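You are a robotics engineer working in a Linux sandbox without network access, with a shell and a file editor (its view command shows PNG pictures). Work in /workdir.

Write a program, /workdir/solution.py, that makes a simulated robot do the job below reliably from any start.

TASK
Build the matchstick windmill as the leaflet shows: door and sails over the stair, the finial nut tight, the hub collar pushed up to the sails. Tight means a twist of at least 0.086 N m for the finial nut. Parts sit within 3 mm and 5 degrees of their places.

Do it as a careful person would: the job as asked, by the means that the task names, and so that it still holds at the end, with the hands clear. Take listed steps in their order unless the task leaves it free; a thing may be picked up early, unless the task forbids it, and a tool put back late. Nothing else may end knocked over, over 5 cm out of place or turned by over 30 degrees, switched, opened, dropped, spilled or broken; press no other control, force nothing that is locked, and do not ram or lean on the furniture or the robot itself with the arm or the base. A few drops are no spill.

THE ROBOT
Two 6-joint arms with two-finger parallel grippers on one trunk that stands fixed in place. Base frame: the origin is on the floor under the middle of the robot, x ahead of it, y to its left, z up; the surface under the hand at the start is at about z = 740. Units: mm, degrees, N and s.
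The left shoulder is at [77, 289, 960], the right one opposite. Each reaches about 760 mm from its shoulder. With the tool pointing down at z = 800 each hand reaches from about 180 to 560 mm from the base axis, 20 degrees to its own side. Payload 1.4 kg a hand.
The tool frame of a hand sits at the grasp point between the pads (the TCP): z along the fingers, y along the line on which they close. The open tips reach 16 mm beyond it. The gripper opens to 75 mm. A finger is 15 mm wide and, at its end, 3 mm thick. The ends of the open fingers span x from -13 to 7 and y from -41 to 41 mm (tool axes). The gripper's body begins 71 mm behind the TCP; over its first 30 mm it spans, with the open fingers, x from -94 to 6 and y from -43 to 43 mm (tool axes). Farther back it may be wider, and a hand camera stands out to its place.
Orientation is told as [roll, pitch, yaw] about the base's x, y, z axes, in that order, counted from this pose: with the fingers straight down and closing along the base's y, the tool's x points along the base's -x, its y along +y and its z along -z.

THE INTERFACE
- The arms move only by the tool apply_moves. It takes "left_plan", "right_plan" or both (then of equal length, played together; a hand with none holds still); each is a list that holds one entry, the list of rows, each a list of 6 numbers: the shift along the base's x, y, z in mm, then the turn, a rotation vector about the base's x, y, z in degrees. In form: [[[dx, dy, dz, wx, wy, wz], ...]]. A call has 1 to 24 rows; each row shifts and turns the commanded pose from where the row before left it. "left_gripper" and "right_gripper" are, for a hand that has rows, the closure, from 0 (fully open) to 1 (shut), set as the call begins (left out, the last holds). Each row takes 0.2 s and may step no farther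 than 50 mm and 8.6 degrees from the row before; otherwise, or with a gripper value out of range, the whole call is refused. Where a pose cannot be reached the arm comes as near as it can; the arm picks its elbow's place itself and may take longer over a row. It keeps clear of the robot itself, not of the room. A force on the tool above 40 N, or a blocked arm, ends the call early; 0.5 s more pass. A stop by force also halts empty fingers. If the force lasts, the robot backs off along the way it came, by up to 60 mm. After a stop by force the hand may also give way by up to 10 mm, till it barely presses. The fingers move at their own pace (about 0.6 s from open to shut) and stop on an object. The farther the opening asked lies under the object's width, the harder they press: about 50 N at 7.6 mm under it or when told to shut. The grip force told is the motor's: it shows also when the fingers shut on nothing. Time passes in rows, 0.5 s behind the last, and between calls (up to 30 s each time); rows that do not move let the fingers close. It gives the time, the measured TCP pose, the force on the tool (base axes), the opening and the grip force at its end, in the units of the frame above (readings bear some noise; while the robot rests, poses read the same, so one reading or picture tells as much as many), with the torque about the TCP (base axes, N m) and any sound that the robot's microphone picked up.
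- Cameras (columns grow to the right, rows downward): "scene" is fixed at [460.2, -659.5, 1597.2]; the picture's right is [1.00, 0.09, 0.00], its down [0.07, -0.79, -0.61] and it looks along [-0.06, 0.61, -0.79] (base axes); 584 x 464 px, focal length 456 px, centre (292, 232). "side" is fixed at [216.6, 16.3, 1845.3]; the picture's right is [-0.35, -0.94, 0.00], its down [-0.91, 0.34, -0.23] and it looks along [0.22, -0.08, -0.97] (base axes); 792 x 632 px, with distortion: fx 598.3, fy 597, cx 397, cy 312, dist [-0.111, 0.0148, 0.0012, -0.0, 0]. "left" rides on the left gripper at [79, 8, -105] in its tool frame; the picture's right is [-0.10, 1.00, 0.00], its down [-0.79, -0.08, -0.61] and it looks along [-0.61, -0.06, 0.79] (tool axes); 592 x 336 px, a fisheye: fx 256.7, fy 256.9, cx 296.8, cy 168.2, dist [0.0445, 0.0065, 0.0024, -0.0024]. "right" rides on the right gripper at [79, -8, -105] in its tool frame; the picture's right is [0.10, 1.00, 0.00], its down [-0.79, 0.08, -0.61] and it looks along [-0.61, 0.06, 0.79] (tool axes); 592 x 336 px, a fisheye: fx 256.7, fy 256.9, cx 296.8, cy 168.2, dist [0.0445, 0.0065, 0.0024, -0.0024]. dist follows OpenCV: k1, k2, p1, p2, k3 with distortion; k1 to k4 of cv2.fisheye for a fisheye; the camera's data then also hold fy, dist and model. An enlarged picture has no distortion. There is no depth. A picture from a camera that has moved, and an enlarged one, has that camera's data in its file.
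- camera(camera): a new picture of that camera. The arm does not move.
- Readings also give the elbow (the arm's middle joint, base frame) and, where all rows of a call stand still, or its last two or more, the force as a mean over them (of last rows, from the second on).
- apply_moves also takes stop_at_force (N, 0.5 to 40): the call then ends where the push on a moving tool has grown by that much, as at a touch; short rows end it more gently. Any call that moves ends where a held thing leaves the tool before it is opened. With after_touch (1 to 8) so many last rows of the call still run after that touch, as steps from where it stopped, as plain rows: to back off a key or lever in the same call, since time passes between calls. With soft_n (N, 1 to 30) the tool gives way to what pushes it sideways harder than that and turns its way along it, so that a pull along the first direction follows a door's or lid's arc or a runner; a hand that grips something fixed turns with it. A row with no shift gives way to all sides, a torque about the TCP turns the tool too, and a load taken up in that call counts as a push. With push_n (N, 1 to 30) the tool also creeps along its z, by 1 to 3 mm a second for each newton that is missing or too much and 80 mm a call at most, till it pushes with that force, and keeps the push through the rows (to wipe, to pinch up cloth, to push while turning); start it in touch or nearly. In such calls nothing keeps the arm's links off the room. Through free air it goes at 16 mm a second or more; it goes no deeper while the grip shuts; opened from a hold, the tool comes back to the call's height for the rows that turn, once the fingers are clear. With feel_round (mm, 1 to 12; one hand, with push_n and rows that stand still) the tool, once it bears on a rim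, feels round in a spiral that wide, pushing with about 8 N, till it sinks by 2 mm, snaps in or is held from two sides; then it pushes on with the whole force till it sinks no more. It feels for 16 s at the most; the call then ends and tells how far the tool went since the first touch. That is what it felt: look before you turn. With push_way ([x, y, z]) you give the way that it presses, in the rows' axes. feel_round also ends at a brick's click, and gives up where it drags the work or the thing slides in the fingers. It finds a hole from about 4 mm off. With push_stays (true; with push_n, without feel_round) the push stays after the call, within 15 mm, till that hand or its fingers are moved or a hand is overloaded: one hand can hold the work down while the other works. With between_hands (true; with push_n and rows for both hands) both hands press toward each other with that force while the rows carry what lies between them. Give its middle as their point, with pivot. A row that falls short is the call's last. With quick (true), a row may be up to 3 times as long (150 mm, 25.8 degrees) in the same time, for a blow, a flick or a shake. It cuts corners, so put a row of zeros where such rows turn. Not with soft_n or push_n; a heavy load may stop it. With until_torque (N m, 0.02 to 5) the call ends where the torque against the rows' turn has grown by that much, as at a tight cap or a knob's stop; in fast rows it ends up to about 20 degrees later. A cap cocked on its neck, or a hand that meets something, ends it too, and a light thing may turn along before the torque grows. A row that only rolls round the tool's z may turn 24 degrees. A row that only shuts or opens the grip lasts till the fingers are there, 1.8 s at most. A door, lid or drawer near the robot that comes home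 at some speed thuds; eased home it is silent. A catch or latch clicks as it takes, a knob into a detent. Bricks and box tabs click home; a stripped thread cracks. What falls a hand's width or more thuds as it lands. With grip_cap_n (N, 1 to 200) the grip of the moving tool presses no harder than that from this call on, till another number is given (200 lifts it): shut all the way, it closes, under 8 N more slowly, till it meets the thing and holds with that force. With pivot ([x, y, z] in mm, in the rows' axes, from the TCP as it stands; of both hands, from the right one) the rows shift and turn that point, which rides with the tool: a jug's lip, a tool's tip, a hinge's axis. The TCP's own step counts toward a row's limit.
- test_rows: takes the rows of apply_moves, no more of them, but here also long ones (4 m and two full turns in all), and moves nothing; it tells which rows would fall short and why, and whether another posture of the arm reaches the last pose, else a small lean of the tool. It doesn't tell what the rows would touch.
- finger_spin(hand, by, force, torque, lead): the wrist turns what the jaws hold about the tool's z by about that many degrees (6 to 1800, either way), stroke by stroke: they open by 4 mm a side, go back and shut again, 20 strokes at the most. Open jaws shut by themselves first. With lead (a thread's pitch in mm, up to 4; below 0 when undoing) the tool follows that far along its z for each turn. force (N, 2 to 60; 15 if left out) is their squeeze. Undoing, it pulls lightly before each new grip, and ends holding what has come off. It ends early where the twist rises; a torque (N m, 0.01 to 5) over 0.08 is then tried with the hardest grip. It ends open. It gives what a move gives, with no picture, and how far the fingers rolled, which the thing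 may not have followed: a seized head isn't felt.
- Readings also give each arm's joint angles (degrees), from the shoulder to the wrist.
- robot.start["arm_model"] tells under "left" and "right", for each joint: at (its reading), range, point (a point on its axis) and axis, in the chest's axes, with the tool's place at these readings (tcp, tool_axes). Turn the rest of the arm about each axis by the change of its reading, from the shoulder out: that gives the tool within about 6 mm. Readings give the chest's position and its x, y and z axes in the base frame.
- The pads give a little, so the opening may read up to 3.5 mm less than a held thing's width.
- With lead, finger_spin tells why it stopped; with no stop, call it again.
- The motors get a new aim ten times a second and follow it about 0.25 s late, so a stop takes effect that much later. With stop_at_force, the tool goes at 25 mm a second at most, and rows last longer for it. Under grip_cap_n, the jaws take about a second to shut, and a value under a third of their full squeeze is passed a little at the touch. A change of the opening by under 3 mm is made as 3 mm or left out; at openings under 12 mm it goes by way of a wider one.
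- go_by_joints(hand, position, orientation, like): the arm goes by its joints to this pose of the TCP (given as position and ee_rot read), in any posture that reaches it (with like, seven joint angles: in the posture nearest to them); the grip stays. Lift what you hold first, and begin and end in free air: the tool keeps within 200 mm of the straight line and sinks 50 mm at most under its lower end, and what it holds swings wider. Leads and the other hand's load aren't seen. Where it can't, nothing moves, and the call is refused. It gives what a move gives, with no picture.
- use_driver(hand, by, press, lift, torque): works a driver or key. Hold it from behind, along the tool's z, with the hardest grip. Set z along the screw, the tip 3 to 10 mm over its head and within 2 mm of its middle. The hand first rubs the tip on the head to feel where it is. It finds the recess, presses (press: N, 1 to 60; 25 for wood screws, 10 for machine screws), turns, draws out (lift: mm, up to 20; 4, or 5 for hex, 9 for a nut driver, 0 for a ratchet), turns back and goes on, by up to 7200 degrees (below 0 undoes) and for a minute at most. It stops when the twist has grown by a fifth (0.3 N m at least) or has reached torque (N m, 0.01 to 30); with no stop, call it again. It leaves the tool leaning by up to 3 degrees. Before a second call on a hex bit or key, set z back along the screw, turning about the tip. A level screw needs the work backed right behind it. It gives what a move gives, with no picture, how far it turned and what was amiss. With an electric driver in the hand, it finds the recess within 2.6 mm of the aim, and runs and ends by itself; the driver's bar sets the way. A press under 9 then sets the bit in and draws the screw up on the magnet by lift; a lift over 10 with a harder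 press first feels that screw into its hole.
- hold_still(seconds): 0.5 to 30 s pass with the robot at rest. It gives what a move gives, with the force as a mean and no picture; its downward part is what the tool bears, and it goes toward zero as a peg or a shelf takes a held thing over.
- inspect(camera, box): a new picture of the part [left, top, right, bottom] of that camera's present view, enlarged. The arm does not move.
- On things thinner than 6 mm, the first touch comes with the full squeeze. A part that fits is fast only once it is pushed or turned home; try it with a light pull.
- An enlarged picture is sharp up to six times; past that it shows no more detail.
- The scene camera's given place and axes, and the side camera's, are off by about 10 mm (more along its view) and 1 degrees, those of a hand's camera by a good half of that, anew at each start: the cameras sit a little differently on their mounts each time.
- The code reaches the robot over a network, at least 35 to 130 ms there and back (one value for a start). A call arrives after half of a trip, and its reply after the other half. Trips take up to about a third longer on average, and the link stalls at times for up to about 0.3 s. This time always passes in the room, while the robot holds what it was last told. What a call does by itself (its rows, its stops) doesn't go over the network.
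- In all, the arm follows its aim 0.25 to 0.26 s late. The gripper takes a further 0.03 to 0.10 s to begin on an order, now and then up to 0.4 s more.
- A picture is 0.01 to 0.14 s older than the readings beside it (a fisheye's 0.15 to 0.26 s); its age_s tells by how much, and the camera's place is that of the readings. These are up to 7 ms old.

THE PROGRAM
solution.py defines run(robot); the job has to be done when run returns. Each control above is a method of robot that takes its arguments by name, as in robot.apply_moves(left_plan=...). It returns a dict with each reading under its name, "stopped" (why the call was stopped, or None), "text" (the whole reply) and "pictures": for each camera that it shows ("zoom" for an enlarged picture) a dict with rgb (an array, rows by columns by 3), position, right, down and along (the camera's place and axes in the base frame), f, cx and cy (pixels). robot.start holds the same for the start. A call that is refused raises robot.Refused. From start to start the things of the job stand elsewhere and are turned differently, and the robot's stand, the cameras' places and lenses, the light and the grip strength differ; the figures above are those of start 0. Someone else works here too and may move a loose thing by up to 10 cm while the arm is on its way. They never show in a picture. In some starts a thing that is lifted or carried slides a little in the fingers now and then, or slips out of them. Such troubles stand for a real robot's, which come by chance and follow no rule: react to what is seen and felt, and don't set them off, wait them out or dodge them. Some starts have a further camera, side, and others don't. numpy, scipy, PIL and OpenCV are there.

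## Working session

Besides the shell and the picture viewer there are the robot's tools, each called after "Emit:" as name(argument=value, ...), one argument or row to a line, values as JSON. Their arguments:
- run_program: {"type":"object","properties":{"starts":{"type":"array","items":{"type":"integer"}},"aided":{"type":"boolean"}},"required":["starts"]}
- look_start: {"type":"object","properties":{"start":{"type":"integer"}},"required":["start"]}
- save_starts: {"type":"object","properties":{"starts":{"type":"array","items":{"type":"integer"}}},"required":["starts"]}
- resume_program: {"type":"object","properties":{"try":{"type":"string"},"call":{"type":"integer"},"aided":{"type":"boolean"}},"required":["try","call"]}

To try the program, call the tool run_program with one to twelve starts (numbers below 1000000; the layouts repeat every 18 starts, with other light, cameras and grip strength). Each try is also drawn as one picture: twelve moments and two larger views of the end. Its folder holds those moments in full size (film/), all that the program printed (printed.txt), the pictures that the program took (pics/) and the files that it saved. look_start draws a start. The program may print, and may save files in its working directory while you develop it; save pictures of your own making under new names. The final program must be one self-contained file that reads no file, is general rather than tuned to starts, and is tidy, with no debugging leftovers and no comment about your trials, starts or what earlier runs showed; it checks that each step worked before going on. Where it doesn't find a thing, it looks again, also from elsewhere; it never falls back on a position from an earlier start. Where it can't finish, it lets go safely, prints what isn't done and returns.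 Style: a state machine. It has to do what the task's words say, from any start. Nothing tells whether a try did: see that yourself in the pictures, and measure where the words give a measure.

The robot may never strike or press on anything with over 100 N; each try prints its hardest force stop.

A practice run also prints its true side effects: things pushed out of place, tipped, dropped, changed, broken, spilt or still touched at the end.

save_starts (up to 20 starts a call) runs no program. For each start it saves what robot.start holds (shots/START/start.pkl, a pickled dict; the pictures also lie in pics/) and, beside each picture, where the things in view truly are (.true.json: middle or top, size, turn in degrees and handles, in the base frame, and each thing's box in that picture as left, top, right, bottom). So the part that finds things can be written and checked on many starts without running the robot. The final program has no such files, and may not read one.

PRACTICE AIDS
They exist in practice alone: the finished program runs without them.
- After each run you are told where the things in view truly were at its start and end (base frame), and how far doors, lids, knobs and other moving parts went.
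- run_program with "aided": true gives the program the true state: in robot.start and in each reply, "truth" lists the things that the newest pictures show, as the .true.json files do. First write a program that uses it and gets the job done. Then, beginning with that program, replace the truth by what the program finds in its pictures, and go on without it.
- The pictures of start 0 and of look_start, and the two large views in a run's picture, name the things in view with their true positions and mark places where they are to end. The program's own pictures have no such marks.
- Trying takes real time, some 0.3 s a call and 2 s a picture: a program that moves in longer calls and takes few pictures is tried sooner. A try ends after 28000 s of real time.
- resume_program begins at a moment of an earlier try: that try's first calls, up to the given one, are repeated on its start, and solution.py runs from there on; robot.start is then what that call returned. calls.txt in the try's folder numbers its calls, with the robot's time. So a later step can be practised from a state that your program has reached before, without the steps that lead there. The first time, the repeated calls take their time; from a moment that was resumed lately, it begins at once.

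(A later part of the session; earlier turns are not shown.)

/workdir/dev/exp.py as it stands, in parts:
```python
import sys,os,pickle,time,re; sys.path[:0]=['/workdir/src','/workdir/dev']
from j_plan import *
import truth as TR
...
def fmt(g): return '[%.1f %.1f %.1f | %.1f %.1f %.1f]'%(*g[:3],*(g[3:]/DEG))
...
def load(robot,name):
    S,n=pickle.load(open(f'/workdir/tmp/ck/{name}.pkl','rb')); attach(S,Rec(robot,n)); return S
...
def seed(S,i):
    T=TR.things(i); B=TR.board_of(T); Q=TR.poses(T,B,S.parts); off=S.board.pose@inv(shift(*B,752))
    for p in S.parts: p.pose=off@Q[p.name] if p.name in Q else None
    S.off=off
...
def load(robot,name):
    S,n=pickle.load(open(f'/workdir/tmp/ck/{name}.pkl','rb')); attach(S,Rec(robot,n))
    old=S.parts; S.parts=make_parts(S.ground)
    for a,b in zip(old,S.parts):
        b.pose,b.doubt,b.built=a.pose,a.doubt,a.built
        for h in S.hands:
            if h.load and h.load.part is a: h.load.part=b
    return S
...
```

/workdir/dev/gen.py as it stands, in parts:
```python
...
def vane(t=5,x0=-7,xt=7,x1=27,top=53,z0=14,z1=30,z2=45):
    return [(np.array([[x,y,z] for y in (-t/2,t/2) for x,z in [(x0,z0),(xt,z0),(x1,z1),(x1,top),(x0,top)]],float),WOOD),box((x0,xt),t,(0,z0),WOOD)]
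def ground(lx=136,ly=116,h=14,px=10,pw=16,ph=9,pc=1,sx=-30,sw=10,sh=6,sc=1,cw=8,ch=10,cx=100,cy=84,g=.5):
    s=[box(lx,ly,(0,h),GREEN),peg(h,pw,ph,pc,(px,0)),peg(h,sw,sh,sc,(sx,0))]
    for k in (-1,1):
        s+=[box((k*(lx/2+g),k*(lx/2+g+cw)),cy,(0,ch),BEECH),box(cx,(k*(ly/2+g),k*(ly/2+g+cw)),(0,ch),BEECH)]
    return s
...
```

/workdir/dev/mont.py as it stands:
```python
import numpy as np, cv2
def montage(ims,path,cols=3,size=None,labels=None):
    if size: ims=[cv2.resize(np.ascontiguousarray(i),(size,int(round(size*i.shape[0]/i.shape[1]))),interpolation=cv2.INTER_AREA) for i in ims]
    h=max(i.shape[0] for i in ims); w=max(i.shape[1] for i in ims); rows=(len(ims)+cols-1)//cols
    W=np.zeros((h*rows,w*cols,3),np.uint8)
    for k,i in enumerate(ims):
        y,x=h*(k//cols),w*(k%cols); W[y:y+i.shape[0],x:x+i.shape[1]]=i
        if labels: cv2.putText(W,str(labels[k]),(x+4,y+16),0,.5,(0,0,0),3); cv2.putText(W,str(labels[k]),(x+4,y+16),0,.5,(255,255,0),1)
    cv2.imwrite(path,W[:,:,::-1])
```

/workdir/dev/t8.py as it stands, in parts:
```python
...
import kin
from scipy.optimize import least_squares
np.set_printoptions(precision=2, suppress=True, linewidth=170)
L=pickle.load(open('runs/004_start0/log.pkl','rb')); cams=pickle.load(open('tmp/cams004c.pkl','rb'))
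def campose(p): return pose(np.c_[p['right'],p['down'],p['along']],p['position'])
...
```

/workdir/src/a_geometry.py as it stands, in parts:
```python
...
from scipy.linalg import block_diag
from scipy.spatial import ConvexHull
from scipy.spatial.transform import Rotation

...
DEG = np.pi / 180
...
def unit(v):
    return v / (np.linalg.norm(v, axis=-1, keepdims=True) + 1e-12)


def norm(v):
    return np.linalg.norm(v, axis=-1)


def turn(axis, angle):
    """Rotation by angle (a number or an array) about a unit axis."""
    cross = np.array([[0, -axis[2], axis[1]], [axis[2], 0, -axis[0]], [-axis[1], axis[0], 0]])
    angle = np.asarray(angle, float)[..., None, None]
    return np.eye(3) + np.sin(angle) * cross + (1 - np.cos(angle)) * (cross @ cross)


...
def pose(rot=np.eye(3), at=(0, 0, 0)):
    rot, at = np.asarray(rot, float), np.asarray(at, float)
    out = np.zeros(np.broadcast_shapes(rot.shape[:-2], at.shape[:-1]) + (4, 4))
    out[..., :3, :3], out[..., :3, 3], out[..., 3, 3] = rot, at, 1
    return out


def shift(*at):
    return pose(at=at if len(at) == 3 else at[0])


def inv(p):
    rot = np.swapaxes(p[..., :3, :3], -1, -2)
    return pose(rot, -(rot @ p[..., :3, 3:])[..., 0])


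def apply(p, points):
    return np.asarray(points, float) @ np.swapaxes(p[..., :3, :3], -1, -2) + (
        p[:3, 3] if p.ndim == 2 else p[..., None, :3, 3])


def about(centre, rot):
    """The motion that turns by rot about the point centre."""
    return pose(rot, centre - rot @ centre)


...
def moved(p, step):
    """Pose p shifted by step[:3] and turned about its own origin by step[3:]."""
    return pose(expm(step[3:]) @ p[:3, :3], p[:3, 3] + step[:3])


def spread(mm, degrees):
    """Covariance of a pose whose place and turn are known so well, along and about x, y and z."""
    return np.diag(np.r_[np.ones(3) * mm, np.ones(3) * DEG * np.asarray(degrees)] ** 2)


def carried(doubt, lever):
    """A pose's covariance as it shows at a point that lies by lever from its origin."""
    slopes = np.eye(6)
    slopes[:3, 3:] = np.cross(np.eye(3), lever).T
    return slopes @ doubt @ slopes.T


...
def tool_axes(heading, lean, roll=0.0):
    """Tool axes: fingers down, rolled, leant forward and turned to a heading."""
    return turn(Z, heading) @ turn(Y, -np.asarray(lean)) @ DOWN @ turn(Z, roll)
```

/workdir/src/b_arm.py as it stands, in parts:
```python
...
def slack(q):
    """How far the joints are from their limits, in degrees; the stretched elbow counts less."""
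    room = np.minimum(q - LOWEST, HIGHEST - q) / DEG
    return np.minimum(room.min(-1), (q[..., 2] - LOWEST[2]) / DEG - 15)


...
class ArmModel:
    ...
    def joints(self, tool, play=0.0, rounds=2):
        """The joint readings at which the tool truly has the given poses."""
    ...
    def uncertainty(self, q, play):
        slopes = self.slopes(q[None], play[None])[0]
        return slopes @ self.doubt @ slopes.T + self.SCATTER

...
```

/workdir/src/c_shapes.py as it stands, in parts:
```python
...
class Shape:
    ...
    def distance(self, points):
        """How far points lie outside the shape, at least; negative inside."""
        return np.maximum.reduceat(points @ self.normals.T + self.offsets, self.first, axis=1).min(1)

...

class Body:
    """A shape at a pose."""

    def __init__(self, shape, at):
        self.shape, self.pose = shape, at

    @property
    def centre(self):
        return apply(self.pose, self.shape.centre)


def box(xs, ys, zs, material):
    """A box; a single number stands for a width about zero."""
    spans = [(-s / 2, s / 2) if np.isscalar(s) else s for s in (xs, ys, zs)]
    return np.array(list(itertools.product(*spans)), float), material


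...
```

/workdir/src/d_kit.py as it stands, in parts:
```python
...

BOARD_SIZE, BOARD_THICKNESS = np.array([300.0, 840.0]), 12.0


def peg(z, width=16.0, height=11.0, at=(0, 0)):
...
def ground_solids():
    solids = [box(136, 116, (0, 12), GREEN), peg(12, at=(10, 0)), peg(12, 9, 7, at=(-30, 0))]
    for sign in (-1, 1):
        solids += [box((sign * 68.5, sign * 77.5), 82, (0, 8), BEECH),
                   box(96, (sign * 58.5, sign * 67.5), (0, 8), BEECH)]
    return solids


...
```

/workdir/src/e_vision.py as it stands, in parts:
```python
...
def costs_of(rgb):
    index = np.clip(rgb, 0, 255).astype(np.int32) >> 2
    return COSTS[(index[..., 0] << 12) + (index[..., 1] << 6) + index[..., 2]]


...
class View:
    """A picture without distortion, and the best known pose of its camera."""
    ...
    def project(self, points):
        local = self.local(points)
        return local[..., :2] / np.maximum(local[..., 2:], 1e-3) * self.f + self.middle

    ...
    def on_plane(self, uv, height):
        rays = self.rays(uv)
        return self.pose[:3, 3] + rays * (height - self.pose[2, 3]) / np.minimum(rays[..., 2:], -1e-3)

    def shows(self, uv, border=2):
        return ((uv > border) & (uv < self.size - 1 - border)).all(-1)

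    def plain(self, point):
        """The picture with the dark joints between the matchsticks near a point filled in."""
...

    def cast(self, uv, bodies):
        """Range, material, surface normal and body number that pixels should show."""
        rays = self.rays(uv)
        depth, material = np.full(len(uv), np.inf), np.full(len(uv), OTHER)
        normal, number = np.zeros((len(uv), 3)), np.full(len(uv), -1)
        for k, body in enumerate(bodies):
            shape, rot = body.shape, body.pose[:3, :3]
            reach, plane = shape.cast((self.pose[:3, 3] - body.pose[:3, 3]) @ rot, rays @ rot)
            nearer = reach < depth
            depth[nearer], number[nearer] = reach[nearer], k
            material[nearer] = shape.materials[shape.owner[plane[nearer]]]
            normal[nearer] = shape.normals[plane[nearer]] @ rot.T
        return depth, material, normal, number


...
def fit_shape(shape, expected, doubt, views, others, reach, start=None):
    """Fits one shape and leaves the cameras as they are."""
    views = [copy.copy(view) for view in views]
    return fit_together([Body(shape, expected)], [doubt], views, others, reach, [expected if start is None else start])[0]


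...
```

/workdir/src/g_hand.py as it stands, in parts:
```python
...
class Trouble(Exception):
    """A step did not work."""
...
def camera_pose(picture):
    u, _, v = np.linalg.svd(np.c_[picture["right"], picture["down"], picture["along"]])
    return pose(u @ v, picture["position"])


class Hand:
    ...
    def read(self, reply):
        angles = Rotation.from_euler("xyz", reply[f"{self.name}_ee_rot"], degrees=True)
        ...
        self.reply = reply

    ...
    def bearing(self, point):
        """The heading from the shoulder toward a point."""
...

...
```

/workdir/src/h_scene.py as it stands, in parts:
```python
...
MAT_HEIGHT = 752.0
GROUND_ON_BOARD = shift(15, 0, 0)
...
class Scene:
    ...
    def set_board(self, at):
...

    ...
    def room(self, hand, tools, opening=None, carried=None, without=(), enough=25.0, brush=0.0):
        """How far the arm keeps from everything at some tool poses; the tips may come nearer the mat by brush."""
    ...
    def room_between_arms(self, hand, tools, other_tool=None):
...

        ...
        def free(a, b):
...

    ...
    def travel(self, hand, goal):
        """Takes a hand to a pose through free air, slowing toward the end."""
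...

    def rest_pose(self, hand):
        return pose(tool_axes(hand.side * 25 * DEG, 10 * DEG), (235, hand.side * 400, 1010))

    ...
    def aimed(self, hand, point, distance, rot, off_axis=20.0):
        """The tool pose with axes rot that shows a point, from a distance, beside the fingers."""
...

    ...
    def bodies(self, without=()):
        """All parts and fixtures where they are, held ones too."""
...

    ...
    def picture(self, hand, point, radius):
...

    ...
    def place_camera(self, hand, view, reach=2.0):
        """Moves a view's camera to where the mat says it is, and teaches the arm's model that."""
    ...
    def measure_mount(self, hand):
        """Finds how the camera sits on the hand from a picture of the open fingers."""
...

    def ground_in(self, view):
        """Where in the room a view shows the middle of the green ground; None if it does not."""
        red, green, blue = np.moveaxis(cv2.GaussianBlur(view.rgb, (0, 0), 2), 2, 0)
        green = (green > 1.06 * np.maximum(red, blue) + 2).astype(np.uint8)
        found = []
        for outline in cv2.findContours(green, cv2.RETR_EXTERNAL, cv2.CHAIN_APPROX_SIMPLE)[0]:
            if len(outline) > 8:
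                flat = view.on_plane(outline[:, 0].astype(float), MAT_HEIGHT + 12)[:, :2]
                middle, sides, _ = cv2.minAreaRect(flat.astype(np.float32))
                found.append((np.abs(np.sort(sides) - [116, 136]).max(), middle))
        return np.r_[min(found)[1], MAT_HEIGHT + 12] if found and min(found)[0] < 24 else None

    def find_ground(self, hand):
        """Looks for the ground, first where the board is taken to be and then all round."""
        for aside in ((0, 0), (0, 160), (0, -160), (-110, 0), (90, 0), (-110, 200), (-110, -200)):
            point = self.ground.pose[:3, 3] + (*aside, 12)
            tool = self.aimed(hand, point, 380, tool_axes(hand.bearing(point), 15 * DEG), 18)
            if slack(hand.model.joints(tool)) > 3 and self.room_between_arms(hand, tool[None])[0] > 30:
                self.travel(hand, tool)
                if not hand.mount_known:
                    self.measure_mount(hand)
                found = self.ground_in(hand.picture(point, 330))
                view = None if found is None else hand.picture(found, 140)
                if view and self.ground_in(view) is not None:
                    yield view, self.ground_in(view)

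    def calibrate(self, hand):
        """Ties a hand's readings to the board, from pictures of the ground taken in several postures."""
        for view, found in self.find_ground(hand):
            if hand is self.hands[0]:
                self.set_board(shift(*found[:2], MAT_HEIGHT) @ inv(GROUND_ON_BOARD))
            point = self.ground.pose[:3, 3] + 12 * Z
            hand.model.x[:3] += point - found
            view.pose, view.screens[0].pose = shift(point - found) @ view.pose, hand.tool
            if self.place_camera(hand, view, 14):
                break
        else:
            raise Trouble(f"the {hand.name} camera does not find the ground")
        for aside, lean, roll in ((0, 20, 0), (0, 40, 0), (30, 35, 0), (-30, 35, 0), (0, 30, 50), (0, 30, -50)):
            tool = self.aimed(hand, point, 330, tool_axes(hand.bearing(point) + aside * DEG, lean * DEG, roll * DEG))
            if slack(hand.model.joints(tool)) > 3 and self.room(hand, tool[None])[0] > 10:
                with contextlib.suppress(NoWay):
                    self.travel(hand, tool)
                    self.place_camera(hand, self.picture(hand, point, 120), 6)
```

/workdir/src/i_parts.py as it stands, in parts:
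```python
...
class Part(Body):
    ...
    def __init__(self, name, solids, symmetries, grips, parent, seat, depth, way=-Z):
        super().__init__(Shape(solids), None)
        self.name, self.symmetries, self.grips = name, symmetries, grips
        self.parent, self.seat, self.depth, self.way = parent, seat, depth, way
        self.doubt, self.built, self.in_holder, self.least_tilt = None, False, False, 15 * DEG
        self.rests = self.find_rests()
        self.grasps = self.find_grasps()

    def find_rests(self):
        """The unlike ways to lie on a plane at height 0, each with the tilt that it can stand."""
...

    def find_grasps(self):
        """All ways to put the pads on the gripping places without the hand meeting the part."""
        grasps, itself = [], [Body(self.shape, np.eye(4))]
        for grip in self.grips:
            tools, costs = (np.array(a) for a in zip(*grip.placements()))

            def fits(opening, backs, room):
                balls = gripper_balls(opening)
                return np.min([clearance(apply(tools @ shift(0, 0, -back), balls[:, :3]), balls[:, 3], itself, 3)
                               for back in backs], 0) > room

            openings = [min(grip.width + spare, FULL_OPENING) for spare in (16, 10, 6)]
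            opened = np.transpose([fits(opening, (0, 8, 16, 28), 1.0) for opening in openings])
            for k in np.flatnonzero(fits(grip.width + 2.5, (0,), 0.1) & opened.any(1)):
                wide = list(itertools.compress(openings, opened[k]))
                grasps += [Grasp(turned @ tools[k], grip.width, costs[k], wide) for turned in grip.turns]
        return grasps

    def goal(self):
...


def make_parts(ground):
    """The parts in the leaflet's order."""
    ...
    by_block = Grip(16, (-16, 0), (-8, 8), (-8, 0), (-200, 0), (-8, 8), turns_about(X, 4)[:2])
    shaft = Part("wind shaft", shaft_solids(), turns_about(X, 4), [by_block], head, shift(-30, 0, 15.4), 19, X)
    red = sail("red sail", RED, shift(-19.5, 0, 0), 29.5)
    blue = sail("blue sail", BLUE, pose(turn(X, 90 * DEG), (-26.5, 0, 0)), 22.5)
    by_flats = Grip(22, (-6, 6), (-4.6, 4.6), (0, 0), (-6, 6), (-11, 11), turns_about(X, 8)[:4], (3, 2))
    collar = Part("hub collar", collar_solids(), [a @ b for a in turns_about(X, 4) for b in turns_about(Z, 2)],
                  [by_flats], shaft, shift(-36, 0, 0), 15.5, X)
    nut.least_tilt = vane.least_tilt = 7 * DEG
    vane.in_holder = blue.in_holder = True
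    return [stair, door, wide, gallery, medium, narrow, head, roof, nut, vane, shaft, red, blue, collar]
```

```bash
cd /workdir && export OMP_NUM_THREADS=1 OPENBLAS_NUM_THREADS=1 && python3 - <<'E'
import sys; sys.path.insert(0,'dev')
from exp import *
import json,glob
for run in ('035_start1','035_start17','035_start5'):
  S=pickle.load(open(f'tmp/ck/{run}_crash.pkl','rb'))[0] if run!='035_start5' else pickle.load(open('tmp/survey_5.pkl','rb'))[0]
  h=S.hands[1]; print(fmt(gap(np.eye(4),h.mount_error)),h.mount_known,h.gain)
  for f in sorted(glob.glob(f'runs/{run}/pics/02*zoom.png'))[:4]:
    j=json.load(open(f[:-4]+'.json')); j['rgb']=cv2.imread(f)[:,:,::-1]; v=View(j,camera_pose(j),h.gain)
    r,g,b=np.moveaxis(cv2.GaussianBlur(v.rgb,(0,0),2),2,0); m=(g>1.06*np.maximum(r,b)+2).astype(np.uint8)
    o=max(cv2.findContours(m,cv2.RETR_EXTERNAL,cv2.CHAIN_APPROX_SIMPLE)[0],key=cv2.contourArea)
    print(f[-12:],np.round(np.ravel(cv2.minAreaRect(v.on_plane(o[:,0].astype(float),764)[:,:2].astype(np.float32))[:2])),v.pose[:3,3])
E
```

```text
[0.0 1.0 10.6 | -0.0 0.2 0.0] True [1.12 0.99 0.91]
021_zoom.png [522.  87. 175. 144.] [ 327.4 -121.9 1076.9]
022_zoom.png [520.  86. 175. 144.] [ 327.6 -121.8 1076.7]
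024_zoom.png [525.  83. 182. 149.] [ 294.3 -232.5 1086.7]
026_zoom.png [530. 107. 188. 151.] [ 236.5 -144.6 1085.9]
[6.2 -2.5 -4.6 | -0.3 -0.1 0.1] True [1.02 0.99 0.99]
021_zoom.png [521.  71. 165. 134.] [ 301.1 -110.7 1076.7]
022_zoom.png [520.  71. 165. 135.] [ 301.1 -110.6 1076.7]
024_zoom.png [538.  61. 172. 137.] [ 271.5 -218.6 1073.3]
026_zoom.png [519.  78. 162. 137.] [ 218.  -128.3 1072.6]
[-3.8 -1.0 8.7 | -0.0 -0.2 0.1] True [0.95 0.99 1.07]
021_zoom.png [490.  83. 129. 143.] [ 304.3 -180.2 1076.2]
022_zoom.png [490.  82. 128. 143.] [ 304.4 -180.3 1076.1]
023_zoom.png [489.  82. 128. 143.] [ 304.5 -180.4 1076.1]
025_zoom.png [486.  86. 125. 143.] [ 341.3  -68.6 1032.9]
```

```bash
cd /workdir && export OMP_NUM_THREADS=1 OPENBLAS_NUM_THREADS=1 && python3 - <<'E'
p='src/h_scene.py'; s=open(p).read()
a=s.index('    def ground_in(self, view):'); b=s.index('        for aside, lean, roll in')
s=s[:a]+'''    def ground_in(self, view):
        """The outline in a view of the green ground and, roughly, its middle in the room; or None."""
        red, green, blue = np.moveaxis(cv2.GaussianBlur(view.rgb, (0, 0), 2), 2, 0)
        green = (green > 1.06 * np.maximum(red, blue) + 2).astype(np.uint8)
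        best, least = None, 0.55
        for outline in cv2.findContours(green, cv2.RETR_EXTERNAL, cv2.CHAIN_APPROX_NONE)[0]:
            outline = outline[:, 0].astype(float)
            if len(outline) > 80 and view.shows(outline).all():
                flat = view.on_plane(outline, MAT_HEIGHT + GROUND_SIZE[2])[:, :2].astype(np.float32)
                middle, sides, _ = cv2.minAreaRect(flat)
                unlike = (np.abs(np.log((np.sort(sides) + 1) / GROUND_SIZE[1::-1])).max()
                          + 1 - cv2.contourArea(flat) / (np.prod(sides) + 1))
                if unlike < least:
                    best, least = (outline, np.r_[middle, MAT_HEIGHT + GROUND_SIZE[2]]), unlike
        return best

    def views_of_ground(self, hand):
        """Looks for the ground, first where the board is taken to be and then all round."""
        for aside in ((0, 0), (0, 160), (0, -160), (-110, 0), (90, 0), (-110, 200), (-110, -200)):
            point = self.ground.pose[:3, 3] + (*aside, 0)
            tool = self.aimed(hand, point, 380, tool_axes(hand.bearing(point), 15 * DEG), 18)
            if self.try_travel(hand, tool):
                if not hand.mount_known:
                    self.measure_mount(hand)
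                found = self.ground_in(hand.picture(point, 330))
                view = found and hand.picture(found[1], 170)
                if view and (found := self.ground_in(view)):
                    yield view, *found

    def align_with_ground(self, hand, view, outline):
        """Moves a view's camera, within its doubt, until an outline in it lies on the ground's."""
        start, top = view.pose, self.ground.pose[:3, 3] + GROUND_SIZE * Z
        lever = start[:3, 3] - hand.tool[:3, 3]
        root = np.linalg.cholesky(carried(hand.model.uncertainty(hand.q, hand.play), lever))

        def misses(x):
            view.pose = moved(start, root @ x)
            flat = view.on_plane(outline[::len(outline) // 60], top[2]) - top
            return np.r_[(np.abs(flat) - GROUND_SIZE / 2)[:, :2].max(1) / 5, x]

        misses(least_squares(misses, np.zeros(6), loss="soft_l1").x)
        view.screens[0].pose = view.pose @ inv(view.mount)

    def calibrate(self, hand):
        """Ties a hand's readings to the board, from pictures of the ground taken in several postures."""
        for view, outline, middle in self.views_of_ground(hand):
            if hand is self.hands[0]:
                self.set_board(shift(*middle[:2], MAT_HEIGHT) @ inv(GROUND_ON_BOARD))
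            self.align_with_ground(hand, view, outline)
            if self.place_camera(hand, view, 10):
                break
        else:
            raise Trouble(f"the {hand.name} camera does not find the ground")
        point = self.ground.pose[:3, 3] + GROUND_SIZE * Z
        for aside, lean, roll in ((0, 20, 0), (0, 40, 0), (30, 35, 0), (-30, 35, 0), (0, 30, 50), (0, 30, -50)):
            axes = tool_axes(hand.bearing(point) + aside * DEG, lean * DEG, roll * DEG)
            if self.try_travel(hand, self.aimed(hand, point, 330, axes)):
                self.place_camera(hand, self.picture(hand, point, 120), 6)
'''
s=s.replace('''    def rest_pose(self, hand):''','''    def try_travel(self, hand, goal):
        """Travels to a pose if it is within reach and free; tells whether it was."""
        if slack(hand.model.joints(goal)) > 3 and min(self.room(hand, goal[None])[0],
                                                      self.room_between_arms(hand, goal[None])[0]) > 10:
            with contextlib.suppress(NoWay):
                self.travel(hand, goal)
                return True
        return False

    def rest_pose(self, hand):''')
open(p,'w').write(s)
p='src/a_geometry.py'; s=open(p).read()
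s=s.replace("from scipy.spatial import ConvexHull\n","from scipy.optimize import least_squares\nfrom scipy.spatial import ConvexHull\n")
open(p,'w').write(s)
p='src/d_kit.py'; s=open(p).read()
s=s.replace("BOARD_SIZE, BOARD_THICKNESS = np.array([300.0, 840.0]), 12.0\n","BOARD_SIZE, BOARD_THICKNESS = np.array([300.0, 840.0]), 12.0\nGROUND_SIZE = np.array([136.0, 116.0, 12.0])\n")
s=s.replace("[box(136, 116, (0, 12), GREEN)","[box(*GROUND_SIZE[:2], (0, 12), GREEN)")
open(p,'w').write(s)
E
python3 -c "
import sys; sys.path.insert(0,'dev')
from exp import *"
```

```text
(no output)
```

Emit:
run_program(
  starts=[1,17],
)

```text
start 1: the program ran to its end; ended at 85 s after 58 calls; force stops 0; side effects: none; picture: runs/036_start1/film.png
truly, at the start (base frame, mm): door tier middle [329.0, 268.0, 772.0], turned -16.0 degrees; wide tier middle [306.0, 130.0, 768.0], turned -59.0 degrees; mill gallery middle [566.0, 171.0, 766.0], turned -178.0 degrees; medium tier middle [455.0, 230.0, 772.0], turned 174.0 degrees; narrow tier middle [514.0, 413.0, 772.0], turned -40.0 degrees; door stair middle [347.0, 380.0, 758.0], turned 103.0 degrees; mill head middle [306.0, -56.0, 778.0], turned 100.0 degrees; mill roof middle [363.0, -163.0, 763.0], turned -71.0 degrees; tail vane middle [543.0, -335.0, 778.0], turned -90.0 degrees; wind shaft middle [400.0, -110.0, 760.0], turned -90.0 degrees; sail arm middle [539.0, -220.0, 764.0], turned -11.0 degrees; sail arm middle [374.0, -245.0, 818.0], turned -6.0 degrees; hub collar middle [374.0, -340.0, 763.0], turned -90.0 degrees; finial nut middle [467.0, -102.0, 761.0], turned 18.0 degrees; windmill kit board middle [474.0, 30.0, 759.0], turned -90.0 degrees; mill ground middle [489.0, 30.0, 763.0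], turned -90.0 degrees
truly, at the end (base frame, mm): door tier middle [329.0, 268.0, 772.0], turned -16.0 degrees; wide tier middle [306.0, 130.0, 768.0], turned -59.0 degrees; mill gallery middle [566.0, 171.0, 766.0], turned -178.0 degrees; medium tier middle [455.0, 230.0, 772.0], turned 174.0 degrees; narrow tier middle [514.0, 413.0, 772.0], turned -40.0 degrees; door stair middle [347.0, 380.0, 758.0], turned 103.0 degrees; mill head middle [306.0, -56.0, 778.0], turned 100.0 degrees; mill roof middle [363.0, -163.0, 763.0], turned -71.0 degrees; tail vane middle [543.0, -335.0, 778.0], turned -90.0 degrees; wind shaft middle [400.0, -110.0, 760.0], turned -90.0 degrees; sail arm middle [539.0, -220.0, 764.0], turned -11.0 degrees; sail arm middle [374.0, -245.0, 818.0], turned -6.0 degrees; hub collar middle [374.0, -340.0, 763.0], turned -90.0 degrees; finial nut middle [467.0, -102.0, 761.0], turned 18.0 degrees; rubbing cork middle [319.0, -532.0, 771.0], turned -90.0 degrees; burnisher middle [389.0, -532.0, 779.0], turned -90.0 degrees
[(True, 12), (True, 12)] 0.82 0.80 0.76 0.76 0.81 0.74 0.92 0.89 0.84 0.87 0.88 0.83 58 51s

start 17: the program ran to its end; ended at 83 s after 55 calls; force stops 0; side effects: none; picture: runs/036_start17/film.png
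truly, at the start (base frame, mm): door tier middle [329.0, -15.0, 772.0], turned 130.0 degrees; wide tier middle [479.0, 442.0, 772.0], turned -175.0 degrees; mill gallery middle [573.0, 173.0, 766.0], turned -76.0 degrees; medium tier middle [494.0, 306.0, 772.0], turned -15.0 degrees; narrow tier middle [392.0, 283.0, 772.0], turned 114.0 degrees; door stair middle [442.0, 167.0, 758.0], turned -170.0 degrees; mill head middle [514.0, -278.0, 781.0], turned -102.0 degrees; mill roof middle [515.0, -140.0, 763.0], turned 64.0 degrees; tail vane middle [543.0, -335.0, 778.0], turned -90.0 degrees; wind shaft middle [400.0, -110.0, 760.0], turned -90.0 degrees; sail arm middle [647.0, -223.0, 743.0], turned 95.0 degrees; sail arm middle [374.0, -245.0, 818.0], turned 79.0 degrees; hub collar middle [374.0, -340.0, 763.0], turned -90.0 degrees; finial nut middle [473.0, -342.0, 761.0], turned -85.0 degrees; windmill kit board middle [474.0, 30.0, 759.0], turned -90.0 degrees; mill ground middle [489.0, 30.0, 763.0], turned -90.0 degrees
truly, at the end (base frame, mm): door tier middle [329.0, -15.0, 772.0], turned 130.0 degrees; wide tier middle [479.0, 442.0, 772.0], turned -175.0 degrees; mill gallery middle [573.0, 173.0, 766.0], turned -76.0 degrees; medium tier middle [494.0, 306.0, 772.0], turned -15.0 degrees; narrow tier middle [392.0, 283.0, 772.0], turned 114.0 degrees; door stair middle [442.0, 167.0, 758.0], turned -170.0 degrees; mill head middle [514.0, -278.0, 781.0], turned -102.0 degrees; mill roof middle [515.0, -140.0, 763.0], turned 64.0 degrees; tail vane middle [543.0, -335.0, 778.0], turned -90.0 degrees; wind shaft middle [400.0, -110.0, 760.0], turned -90.0 degrees; sail arm middle [647.0, -223.0, 743.0], turned 95.0 degrees; sail arm middle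 [374.0, -245.0, 818.0], turned 79.0 degrees; hub collar middle [374.0, -340.0, 763.0], turned -90.0 degrees; finial nut middle [473.0, -342.0, 761.0], turned -85.0 degrees; rubbing cork middle [319.0, -532.0, 771.0], turned -90.0 degrees; burnisher middle [389.0, -532.0, 779.0], turned -90.0 degrees
[(True, 12), (True, 12)] 0.85 0.91 0.86 0.79 0.85 0.85 0.85 0.78 0.81 0.75 0.75 0.68 55 51s
```

```bash
cd /workdir && export OMP_NUM_THREADS=1 OPENBLAS_NUM_THREADS=1 && python3 - <<'E'
import sys; sys.path.insert(0,'dev')
from exp import *
from mont import *
S,V=pickle.load(open('tmp/survey_16.pkl','rb'))
montage([v.rgb[::-1,::-1].copy() for v in V],'tmp/a.png',4,450,[str(k) for k in range(12)])
E
```

```text
(no output)
```

View /workdir/tmp/a.png

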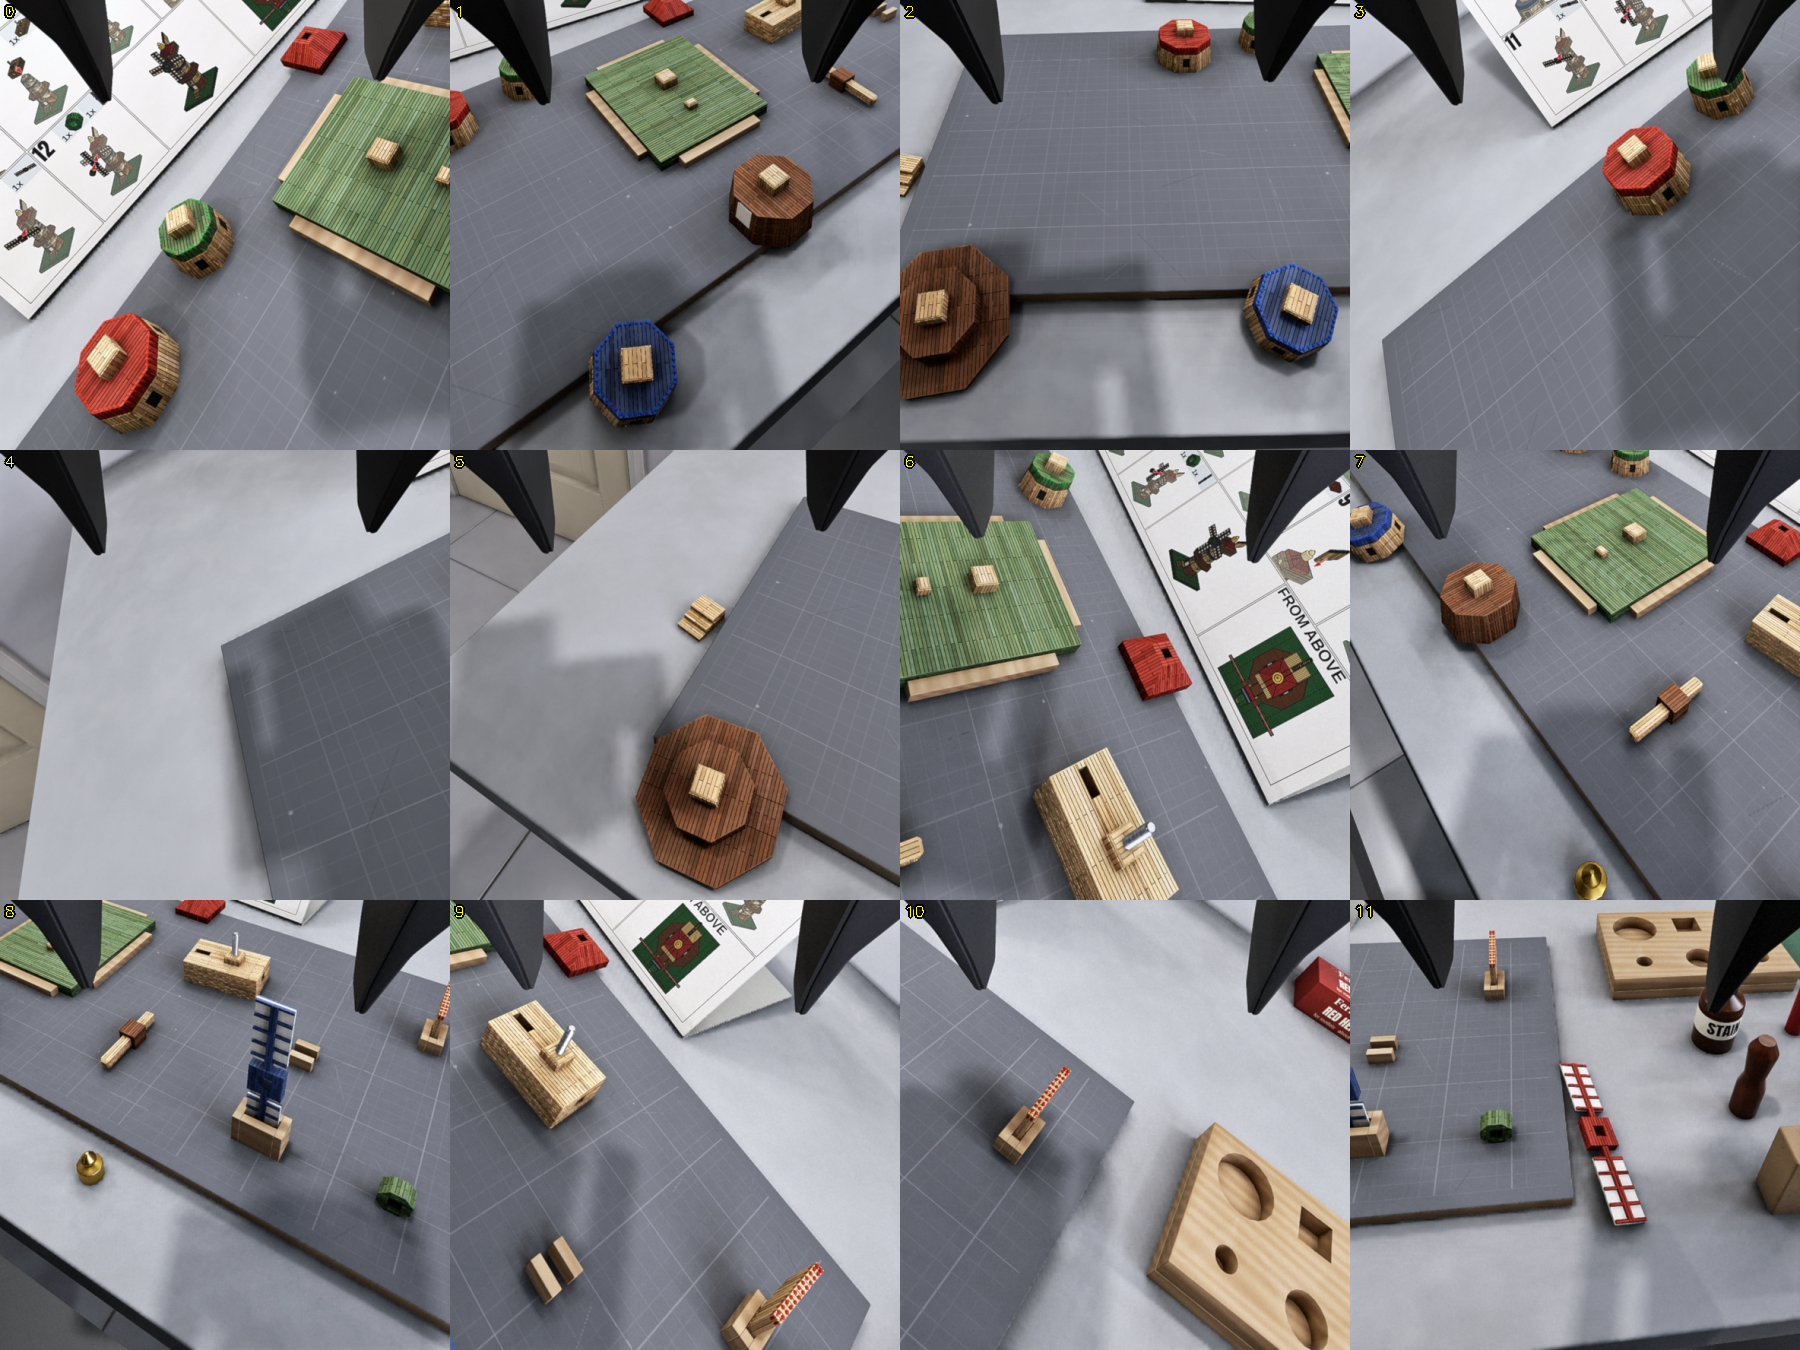

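```bash
cd /workdir && export OMP_NUM_THREADS=1 OPENBLAS_NUM_THREADS=1 && python3 - <<'E'
p='src/c_shapes.py'; s=open(p).read()
s=s.replace('''class Body:''','''class Skin:
    """Points spread over a shape's surface, with their normals and materials; each stands for an area."""

    def __init__(self, shape, count=220):
        random, hits = np.random.default_rng(0), []
        for way in unit(random.normal(size=(60, 3))):
            eye = shape.centre + 3000 * way
            across = unit(np.cross(way, random.normal(size=(200, 3))))
            rays = unit(shape.centre + across * shape.radius * np.sqrt(random.random((200, 1))) - eye)
            depth, plane = shape.cast(eye, rays)
            hits += [(eye + d * ray, p) for d, ray, p in zip(depth, rays, plane) if d < np.inf]
        points, planes = (np.array(a) for a in zip(*[hits[k] for k in random.permutation(len(hits))[:count]]))
        self.points, self.normals = points, shape.normals[planes]
        self.materials = shape.materials[shape.owner[planes]]
        self.area = 4 * np.pi * shape.radius ** 2 * len(hits) / (60 * 200) / len(points)


class Body:''')
open(p,'w').write(s)

p='src/e_vision.py'; s=open(p).read()
s=s.replace('''    def cast(self, uv, bodies):
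        """Range''','''    def covered(self, bodies):
        """Which pixels show some bodies."""
        mask = np.zeros(self.rgb.shape[:2], np.uint8)
        for body in bodies:
            for corners, _ in body.shape.solids:
                points = apply(body.pose, corners)
                ahead = self.local(points)[:, 2] - 10
                front, back = (a.ravel() for a in np.meshgrid(np.flatnonzero(ahead > 0), np.flatnonzero(ahead <= 0)))
                cut = points[front] + (points[back] - points[front]) * (ahead[front] / (ahead[front] - ahead[back]))[:, None]
                if (ahead > 0).any():
                    uv = self.project(np.vstack([points[ahead > 0], cut]))
                    cv2.fillConvexPoly(mask, cv2.convexHull(uv.round().astype(np.int32)), 1)
        return mask > 0

    def cast(self, uv, bodies):
        """Range''')
open(p,'w').write(s)

p='src/i_parts.py'; s=open(p).read()
s=s.replace('''        self.doubt, self.built, self.in_holder, self.least_tilt = None, False, False, 15 * DEG
        self.rests = self.find_rests()
''','''        self.doubt, self.built, self.holder, self.in_holder, self.least_tilt = None, False, None, False, 15 * DEG
        self.skin = Skin(self.shape)
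        self.rests = self.find_rests()
        self.lookalikes = self.find_lookalikes()
''')
s=s.replace('''    def find_grasps(self):''','''    def find_lookalikes(self):
        """The turns that are no symmetries and yet leave the part looking much the same."""
        corners = max(self.shape.solids, key=lambda solid: ConvexHull(solid[0]).volume)[0]
        middles = [(corners.min(0) + corners.max(0)) / 2, self.shape.centre]
        found = [np.eye(4)]
        for axis, eighths in itertools.product((Z, X, Y), range(1, 8)):
            turns = [about(middle, turn(axis, eighths * 45 * DEG)) for middle in middles]
            offs = [np.abs(self.shape.distance(apply(turned, self.skin.points))).mean() for turned in turns]
            turned = turns[np.argmin(offs)]
            if min(offs) < 0.085 * self.shape.radius and all(self.apart(turned, other)[1] > 20 for other in found):
                found.append(turned)
        return found[1:]

    def apart(self, a, b):
        """By how many mm and degrees two poses differ, symmetries aside."""
        cosine = (np.einsum("sij,ij->s", np.array(self.symmetries)[:, :3, :3], a[:3, :3].T @ b[:3, :3]).max() - 1) / 2
        return norm(apply(a, self.shape.centre) - apply(b, self.shape.centre)), np.arccos(np.clip(cosine, -1, 1)) / DEG

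    def find_grasps(self):''')
s=s.replace("    vane.in_holder = blue.in_holder = True\n","    vane.holder, blue.holder = shift(60, -365, 0), pose(turn(X, 90 * DEG), (-100, -275, 66))\n")
open(p,'w').write(s)
E
cat > src/k_find.py <<'E'
from j_plan import *

# ----------------------------------------------------------------------------
# Finding loose parts: guess poses from the colours, then fit them to the edges
# ----------------------------------------------------------------------------

LEVEL = spread([3, 3, 0.3], [0.3, 0.3, 6])
LEANING = spread(3, 8)


class Evidence:
    """For each pixel of a view, how much likelier it shows each material than the empty table."""

    def __init__(self, view, screens):
        self.view = view
        rgb = view.plain(view.pose[:3, 3] + 400 * view.pose[:3, 2])
        costs = costs_of(cv2.GaussianBlur(rgb, (0, 0), 1.0)[::2, ::2])
        empty = np.minimum(costs[..., [MAT, TABLE, BLACK]].min(2), 3)
        self.odds = np.clip(empty[..., None] - costs[..., :BEECH], -2.5, 2.5).astype(np.float16)
        self.coloured = empty - np.minimum(costs[..., :STEEL].min(2), costs[..., BEECH]) > 1
        self.free = np.ones(empty.shape, bool)
        self.cover(view.screens + screens)

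    def cover(self, bodies):
        mask = cv2.dilate(self.view.covered(bodies).astype(np.uint8), np.ones((7, 7)))
        self.free &= mask[::2, ::2] == 0

    def weigh(self, skin, poses):
        """For a stack of poses: the odds summed over the part's area, that area, and the share in view."""
        view, out = self.view, np.zeros((3, len(poses)))
        near = np.flatnonzero(view.shows(view.project(poses[:, :3, 3]), -90) & (view.local(poses[:, :3, 3])[:, 2] > 30))
        if len(near):
            local = (inv(view.pose) @ poses[near]).astype(np.float32)
            rot = np.swapaxes(local[:, :3, :3], 1, 2)
            points = skin.points.astype(np.float32) @ rot + local[:, None, :3, 3]
            facing = np.maximum(-(skin.normals.astype(np.float32) @ rot @ unit(local[:, :3, 3])[..., None])[..., 0], 0)
            uv = points[..., :2] / points[..., 2:] * np.float32(view.f) + view.middle.astype(np.float32)
            u, v = np.moveaxis(np.clip(uv / 2 + 0.5, 0, np.array(self.free.shape[::-1]) - 1).astype(int), -1, 0)
            seen = facing * (view.shows(uv, 0) & self.free[v, u])
            out[:, near] = ((seen * self.odds[v, u, skin.materials]).sum(1) * skin.area, seen.sum(1) * skin.area,
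                            seen.sum(1) / facing.sum(1))
        return out


class Sighting:
    """A fitted pose of a part, and how well the colours and the edges bear it out."""

    def __init__(self, part, fit, evidence):
        self.pose, self.doubt, self.share = fit.pose, fit.doubt, fit.share
        odds, area, shown = sum(e.weigh(part.skin, fit.pose[None])[:, 0] for e in evidence)
        self.colour, self.shown = odds / (area + 1), shown
        self.merit = odds / (shown + 0.3) / (part.skin.area * len(part.skin.points) / 4) + 4 * fit.share

    @property
    def good(self):
        return self.share > 0.4 and self.colour > 0.5 and self.shown > 0.5


class Finder:
    """Finds where the loose parts lie."""

    def __init__(self, scene):
        self.scene, self.random = scene, np.random.default_rng(0)

    def floor(self, points):
        """The height of the table, the board or the ground under some points."""
        local = points[..., :2] - self.scene.board.pose[:2, 3]
        on_board = (np.abs(local) < BOARD_SIZE / 2).all(-1)
        on_ground = (np.abs(local - GROUND_ON_BOARD[:2, 3]) < GROUND_SIZE[:2] / 2 + 4).all(-1)
        return MAT_HEIGHT + BOARD_THICKNESS * (on_board - 1.0) + GROUND_SIZE[2] * on_ground

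    def settle(self, part, poses):
        """Lets poses down onto what lies under them; where that is flat, the part lies level."""
        poses = poses.copy()
        outline = np.vstack([part.shape.corners, part.skin.points[:60]])
        flat = np.ptp(self.floor(apply(poses, outline)), axis=1) == 0
        ups = np.array([(rest @ s)[2, :3] for rest, _ in part.rests for s in part.symmetries])
        up = (poses[:, :3, :3] @ ups[(poses[:, 2, :3] @ ups.T).argmax(1)][..., None])[..., 0]
        levelled = flat | (up[:, 2] > np.cos(4 * DEG))
        turns = Rotation.from_rotvec(unit(np.cross(up, Z)) * (levelled * np.arccos(np.clip(up[:, 2], -1, 1)))[:, None])
        poses = self.turned(part, poses, turns.as_matrix())
        points = apply(poses, outline)
        poses[:, 2, 3] += (self.floor(points) - points[..., 2]).max(1)
        return poses, flat

    def turned(self, part, poses, rots):
        centres = apply(poses, part.shape.centre[None])[:, 0]
        rots = rots @ poses[:, :3, :3]
        return pose(rots, centres - rots @ part.shape.centre)

    def guesses(self, part, evidence, count=1200):
        """Poses in which the part would cover a pixel of its own colour."""
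        random, skin, board = self.random, part.skin, self.scene.board.pose[:3, 3]
        shares = np.bincount(skin.materials, minlength=STEEL)[:STEEL] / len(skin.materials)
        material = np.argmax(shares * np.where(np.arange(STEEL) == WOOD, 0.25, 1))
        eyes, rays = [], []
        for e in evidence:
            mask = e.free & e.coloured & (e.odds[..., material] > 0.5)
            uv = 2.0 * np.argwhere(cv2.erode(mask.astype(np.uint8), np.ones((2, 2))))[:, ::-1]
            uv = uv[(np.abs(e.view.on_plane(uv, MAT_HEIGHT) - board)[:, :2] < BOARD_SIZE / 2 + 150).all(1)]
            rays.append(e.view.rays(uv))
            eyes.append(np.tile(e.view.pose[:3, 3], (len(uv), 1)))
        eyes, rays = np.vstack(eyes), np.vstack(rays)
        if len(rays) < 8:
            return np.zeros((0, 4, 4))
        spots = eyes + rays * (MAT_HEIGHT + 10 - eyes[:, 2:]) / rays[:, 2:]
        _, cell, crowd = np.unique(spots[:, :2] // 30, axis=0, return_inverse=True, return_counts=True)
        chance = 1 / (crowd[cell.ravel()] + 40.0)
        picked = random.choice(len(rays), count, p=chance / chance.sum())
        eyes, rays, spots = eyes[picked], rays[picked], spots[picked]

        rests = np.array([rest for rest, _ in part.rests])
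        rests = rests[np.maximum(random.integers(-1, len(rests), count), 0)]
        poses = pose(turn(Z, random.uniform(0, 2 * np.pi, count)), spots) @ rests
        beyond = np.abs(spots - board)[:, :2] - BOARD_SIZE / 2
        outward = np.eye(3)[beyond.argmax(1)] * np.sign(spots - board)
        tilt = random.uniform(-25, 40, count).clip(0) * DEG * (np.abs(beyond.max(1)) < part.shape.radius + 10)
        poses = self.turned(part, poses, Rotation.from_rotvec(np.cross(Z, outward) * tilt[:, None]).as_matrix())
        own = skin.points[random.choice(np.flatnonzero(skin.materials == material), count)]
        for _ in range(2):
            points = apply(self.settle(part, poses)[0], own[:, None])[:, 0]
            poses[:, :3, 3] += eyes + rays * (points[:, 2:] - eyes[:, 2:]) / rays[:, 2:] - points
        return self.settle(part, poses)[0]

    def likeliest(self, part, evidence, poses):
        """Improves guesses by the colours alone, and gives the best few unlike ones."""
        for width in (1, 0.7, 0.5, 0.35, 0.25, 0.2, 0):
            odds, _, shown = sum(e.weigh(part.skin, poses) for e in evidence)
            scores, best = odds / (shown + 0.3), []
            for k in np.argsort(-scores)[:150]:
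                if len(best) < 12 and all(max(part.apart(poses[k], poses[b])) > 8 + 14 * width for b in best):
                    best.append(k)
            if width:
                steps = self.random.normal(size=(len(best) * 30, 6)) * width
                steps *= np.r_[[0.2 * part.shape.radius] * 3, 10 * DEG, 10 * DEG, 20 * DEG]
                tries = self.turned(part, np.repeat(poses[best], 30, 0), Rotation.from_rotvec(steps[:, 3:]).as_matrix())
                poses = np.vstack([poses[best], self.settle(part, shift(steps[:, :3]) @ tries)[0]])
        return [poses[k] for k in best if scores[k] > 0.75 * scores[best[0]] > 0][:3]

    def sight(self, part, at, doubt, evidence, reach):
        """Fits a part, expected at a pose, to the three views that show it best."""
        shown = [e.weigh(part.skin, at[None])[2, 0] for e in evidence]
        views = [evidence[k].view for k in np.argsort(shown)[::-1][:3] if shown[k] > 0.2] or [evidence[0].view]
        return Sighting(part, fit_shape(part.shape, at, doubt, views, self.scene.bodies([part]), reach), evidence)

    def sight_resting(self, part, at, evidence):
        poses, flat = self.settle(part, at[None])
        return self.sight(part, poses[0], LEVEL if flat[0] else LEANING, evidence, 4)

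    def with_lookalikes(self, part, best, evidence):
        """A sighting and those of the poses that look much like it, the best first."""
        rivals = [best.pose @ turned for turned in part.lookalikes]
        rivals = [at for at in rivals if max(np.abs((rest @ s)[2, :3] @ at[2, :3]) for rest, _ in part.rests
                                             for s in part.symmetries) > 0.7]
        return sorted([best] + [self.sight_resting(part, at, evidence) for at in rivals], key=lambda s: -s.merit)

    def identify(self, part, evidence):
        """The best sighting of a part in some views; None if it is not there."""
        if part.holder is not None:
            best = self.sight(part, self.scene.board.pose @ part.holder, spread(1, 2), evidence, 3)
            part.in_holder = best.good
            if best.good:
                return best
        poses = self.guesses(part, evidence)
        found = [self.sight_resting(part, at, evidence) for at in self.likeliest(part, evidence, poses)] if len(poses) else []
        if not found:
            return None
        self.all = self.with_lookalikes(part, max(found, key=lambda s: s.merit), evidence)
        return self.all[0]
E
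sed -i 's/^from j_plan import \*/from k_find import */' dev/exp.py dev/truth.py
cat > dev/tf.py <<'E'
from exp import *
from mont import *
parts=None
for i in map(int,sys.argv[1:]):
    S,V=pickle.load(open(f'/workdir/tmp/survey_{i}.pkl','rb')); t=time.time()
    if parts is None: parts=make_parts(S.ground); print([(p.name[:4],len(p.rests),len(p.lookalikes)) for p in parts])
    S.parts=parts; seed(S,i); truth={p:p.pose for p in parts}
    for p in parts: p.pose=None
    for v in V: v.rgb=v.rgb.astype(np.float32)
    F=Finder(S); E=[Evidence(v,[S.ground,S.holders,S.surroundings]) for v in V]; out=[]; ims=[]
    for p in sorted(parts,key=lambda p:(p.holder is None,-p.skin.area)):
        F.all=[]; s=F.identify(p,E)
        if s is None: out.append(p.name[:4]+':none'); continue
        d=p.apart(s.pose,truth[p]) if truth[p] is not None else (-1,-1)
        rival=[r.merit for r in F.all[1:] if p.apart(r.pose,s.pose)[1]>20]
        out.append('%s%s %.0f/%.0f s%.2f c%.1f m%.1f'%('' if d[0]<3 and d[1]<6 and s.good else '**',p.name[:4],*d,s.share,s.colour,s.merit-max(rival,default=s.merit-9)))
        if s.good:
            p.pose=s.pose
            k=np.argmax([e.weigh(p.skin,s.pose[None])[1,0] for e in E])
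            for e in E: e.cover([p])
    print(i,'%.0fs'%(time.time()-t),'; '.join(out))
E
python3 dev/tf.py 0 16 3
```

```text
[('stai', 6, 7), ('door', 18, 10), ('wide', 6, 4), ('gall', 4, 2), ('medi', 6, 5), ('narr', 5, 6), ('head', 7, 8), ('roof', 3, 1), ('fini', 2, 0), ('tail', 5, 4), ('wind', 2, 2), ('red ', 2, 3), ('blue', 2, 3), ('hub ', 3, 1)]
0 19s blue 0/1 s0.72 c0.5 m9.0; tail 1/1 s0.71 c1.2 m9.0; gall 1/1 s0.81 c2.1 m0.4; head 0/0 s0.93 c1.8 m1.1; door 1/0 s0.95 c2.0 m0.3; wide 0/1 s0.96 c2.1 m1.0; medi 1/1 s0.96 c1.8 m1.1; red  1/0 s0.59 c0.8 m2.9; narr 1/1 s0.96 c1.5 m1.1; roof 1/2 s0.93 c2.2 m2.8; **wind 418/60 s0.05 c2.3 m0.7; stai 1/0 s0.96 c2.2 m1.2; hub  0/1 s0.88 c1.0 m0.5; **fini 5/90 s0.31 c1.7 m9.0
16 13s **blue 418/93 s0.08 c-0.0 m1.4; tail 1/1 s0.56 c0.9 m9.0; gall 1/1 s0.82 c2.2 m0.4; head 1/0 s0.89 c2.1 m0.9; **door 1/90 s0.96 c2.1 m0.0; wide 0/0 s0.97 c2.1 m1.1; medi 0/1 s0.92 c1.6 m0.8; **red  423/69 s0.06 c0.9 m0.4; narr 1/0 s0.96 c1.8 m1.2; **roof 6/16 s0.45 c2.3 m1.4; wind 1/0 s0.96 c1.9 m2.7; stai 1/0 s0.97 c2.2 m2.8; hub  0/1 s0.95 c1.1 m0.2; fini 1/2 s0.59 c2.1 m9.0
3 11s blue 0/1 s0.66 c0.6 m9.0; tail 1/2 s0.66 c1.1 m9.0; gall 1/0 s0.78 c2.2 m0.4; **head 614/174 s0.08 c1.7 m0.1; **door 0/89 s0.88 c2.1 m0.2; wide 1/1 s0.98 c2.1 m1.2; medi:none; **red  139/62 s0.06 c1.1 m0.4; narr 1/1 s0.95 c1.4 m1.1; roof 0/2 s0.95 c2.3 m3.8; wind 1/0 s0.98 c2.0 m2.4; **stai 677/130 s0.28 c2.2 m0.1; **hub  0/45 s0.80 c0.7 m0.2; **fini 6/85 s0.41 c1.6 m9.0
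```

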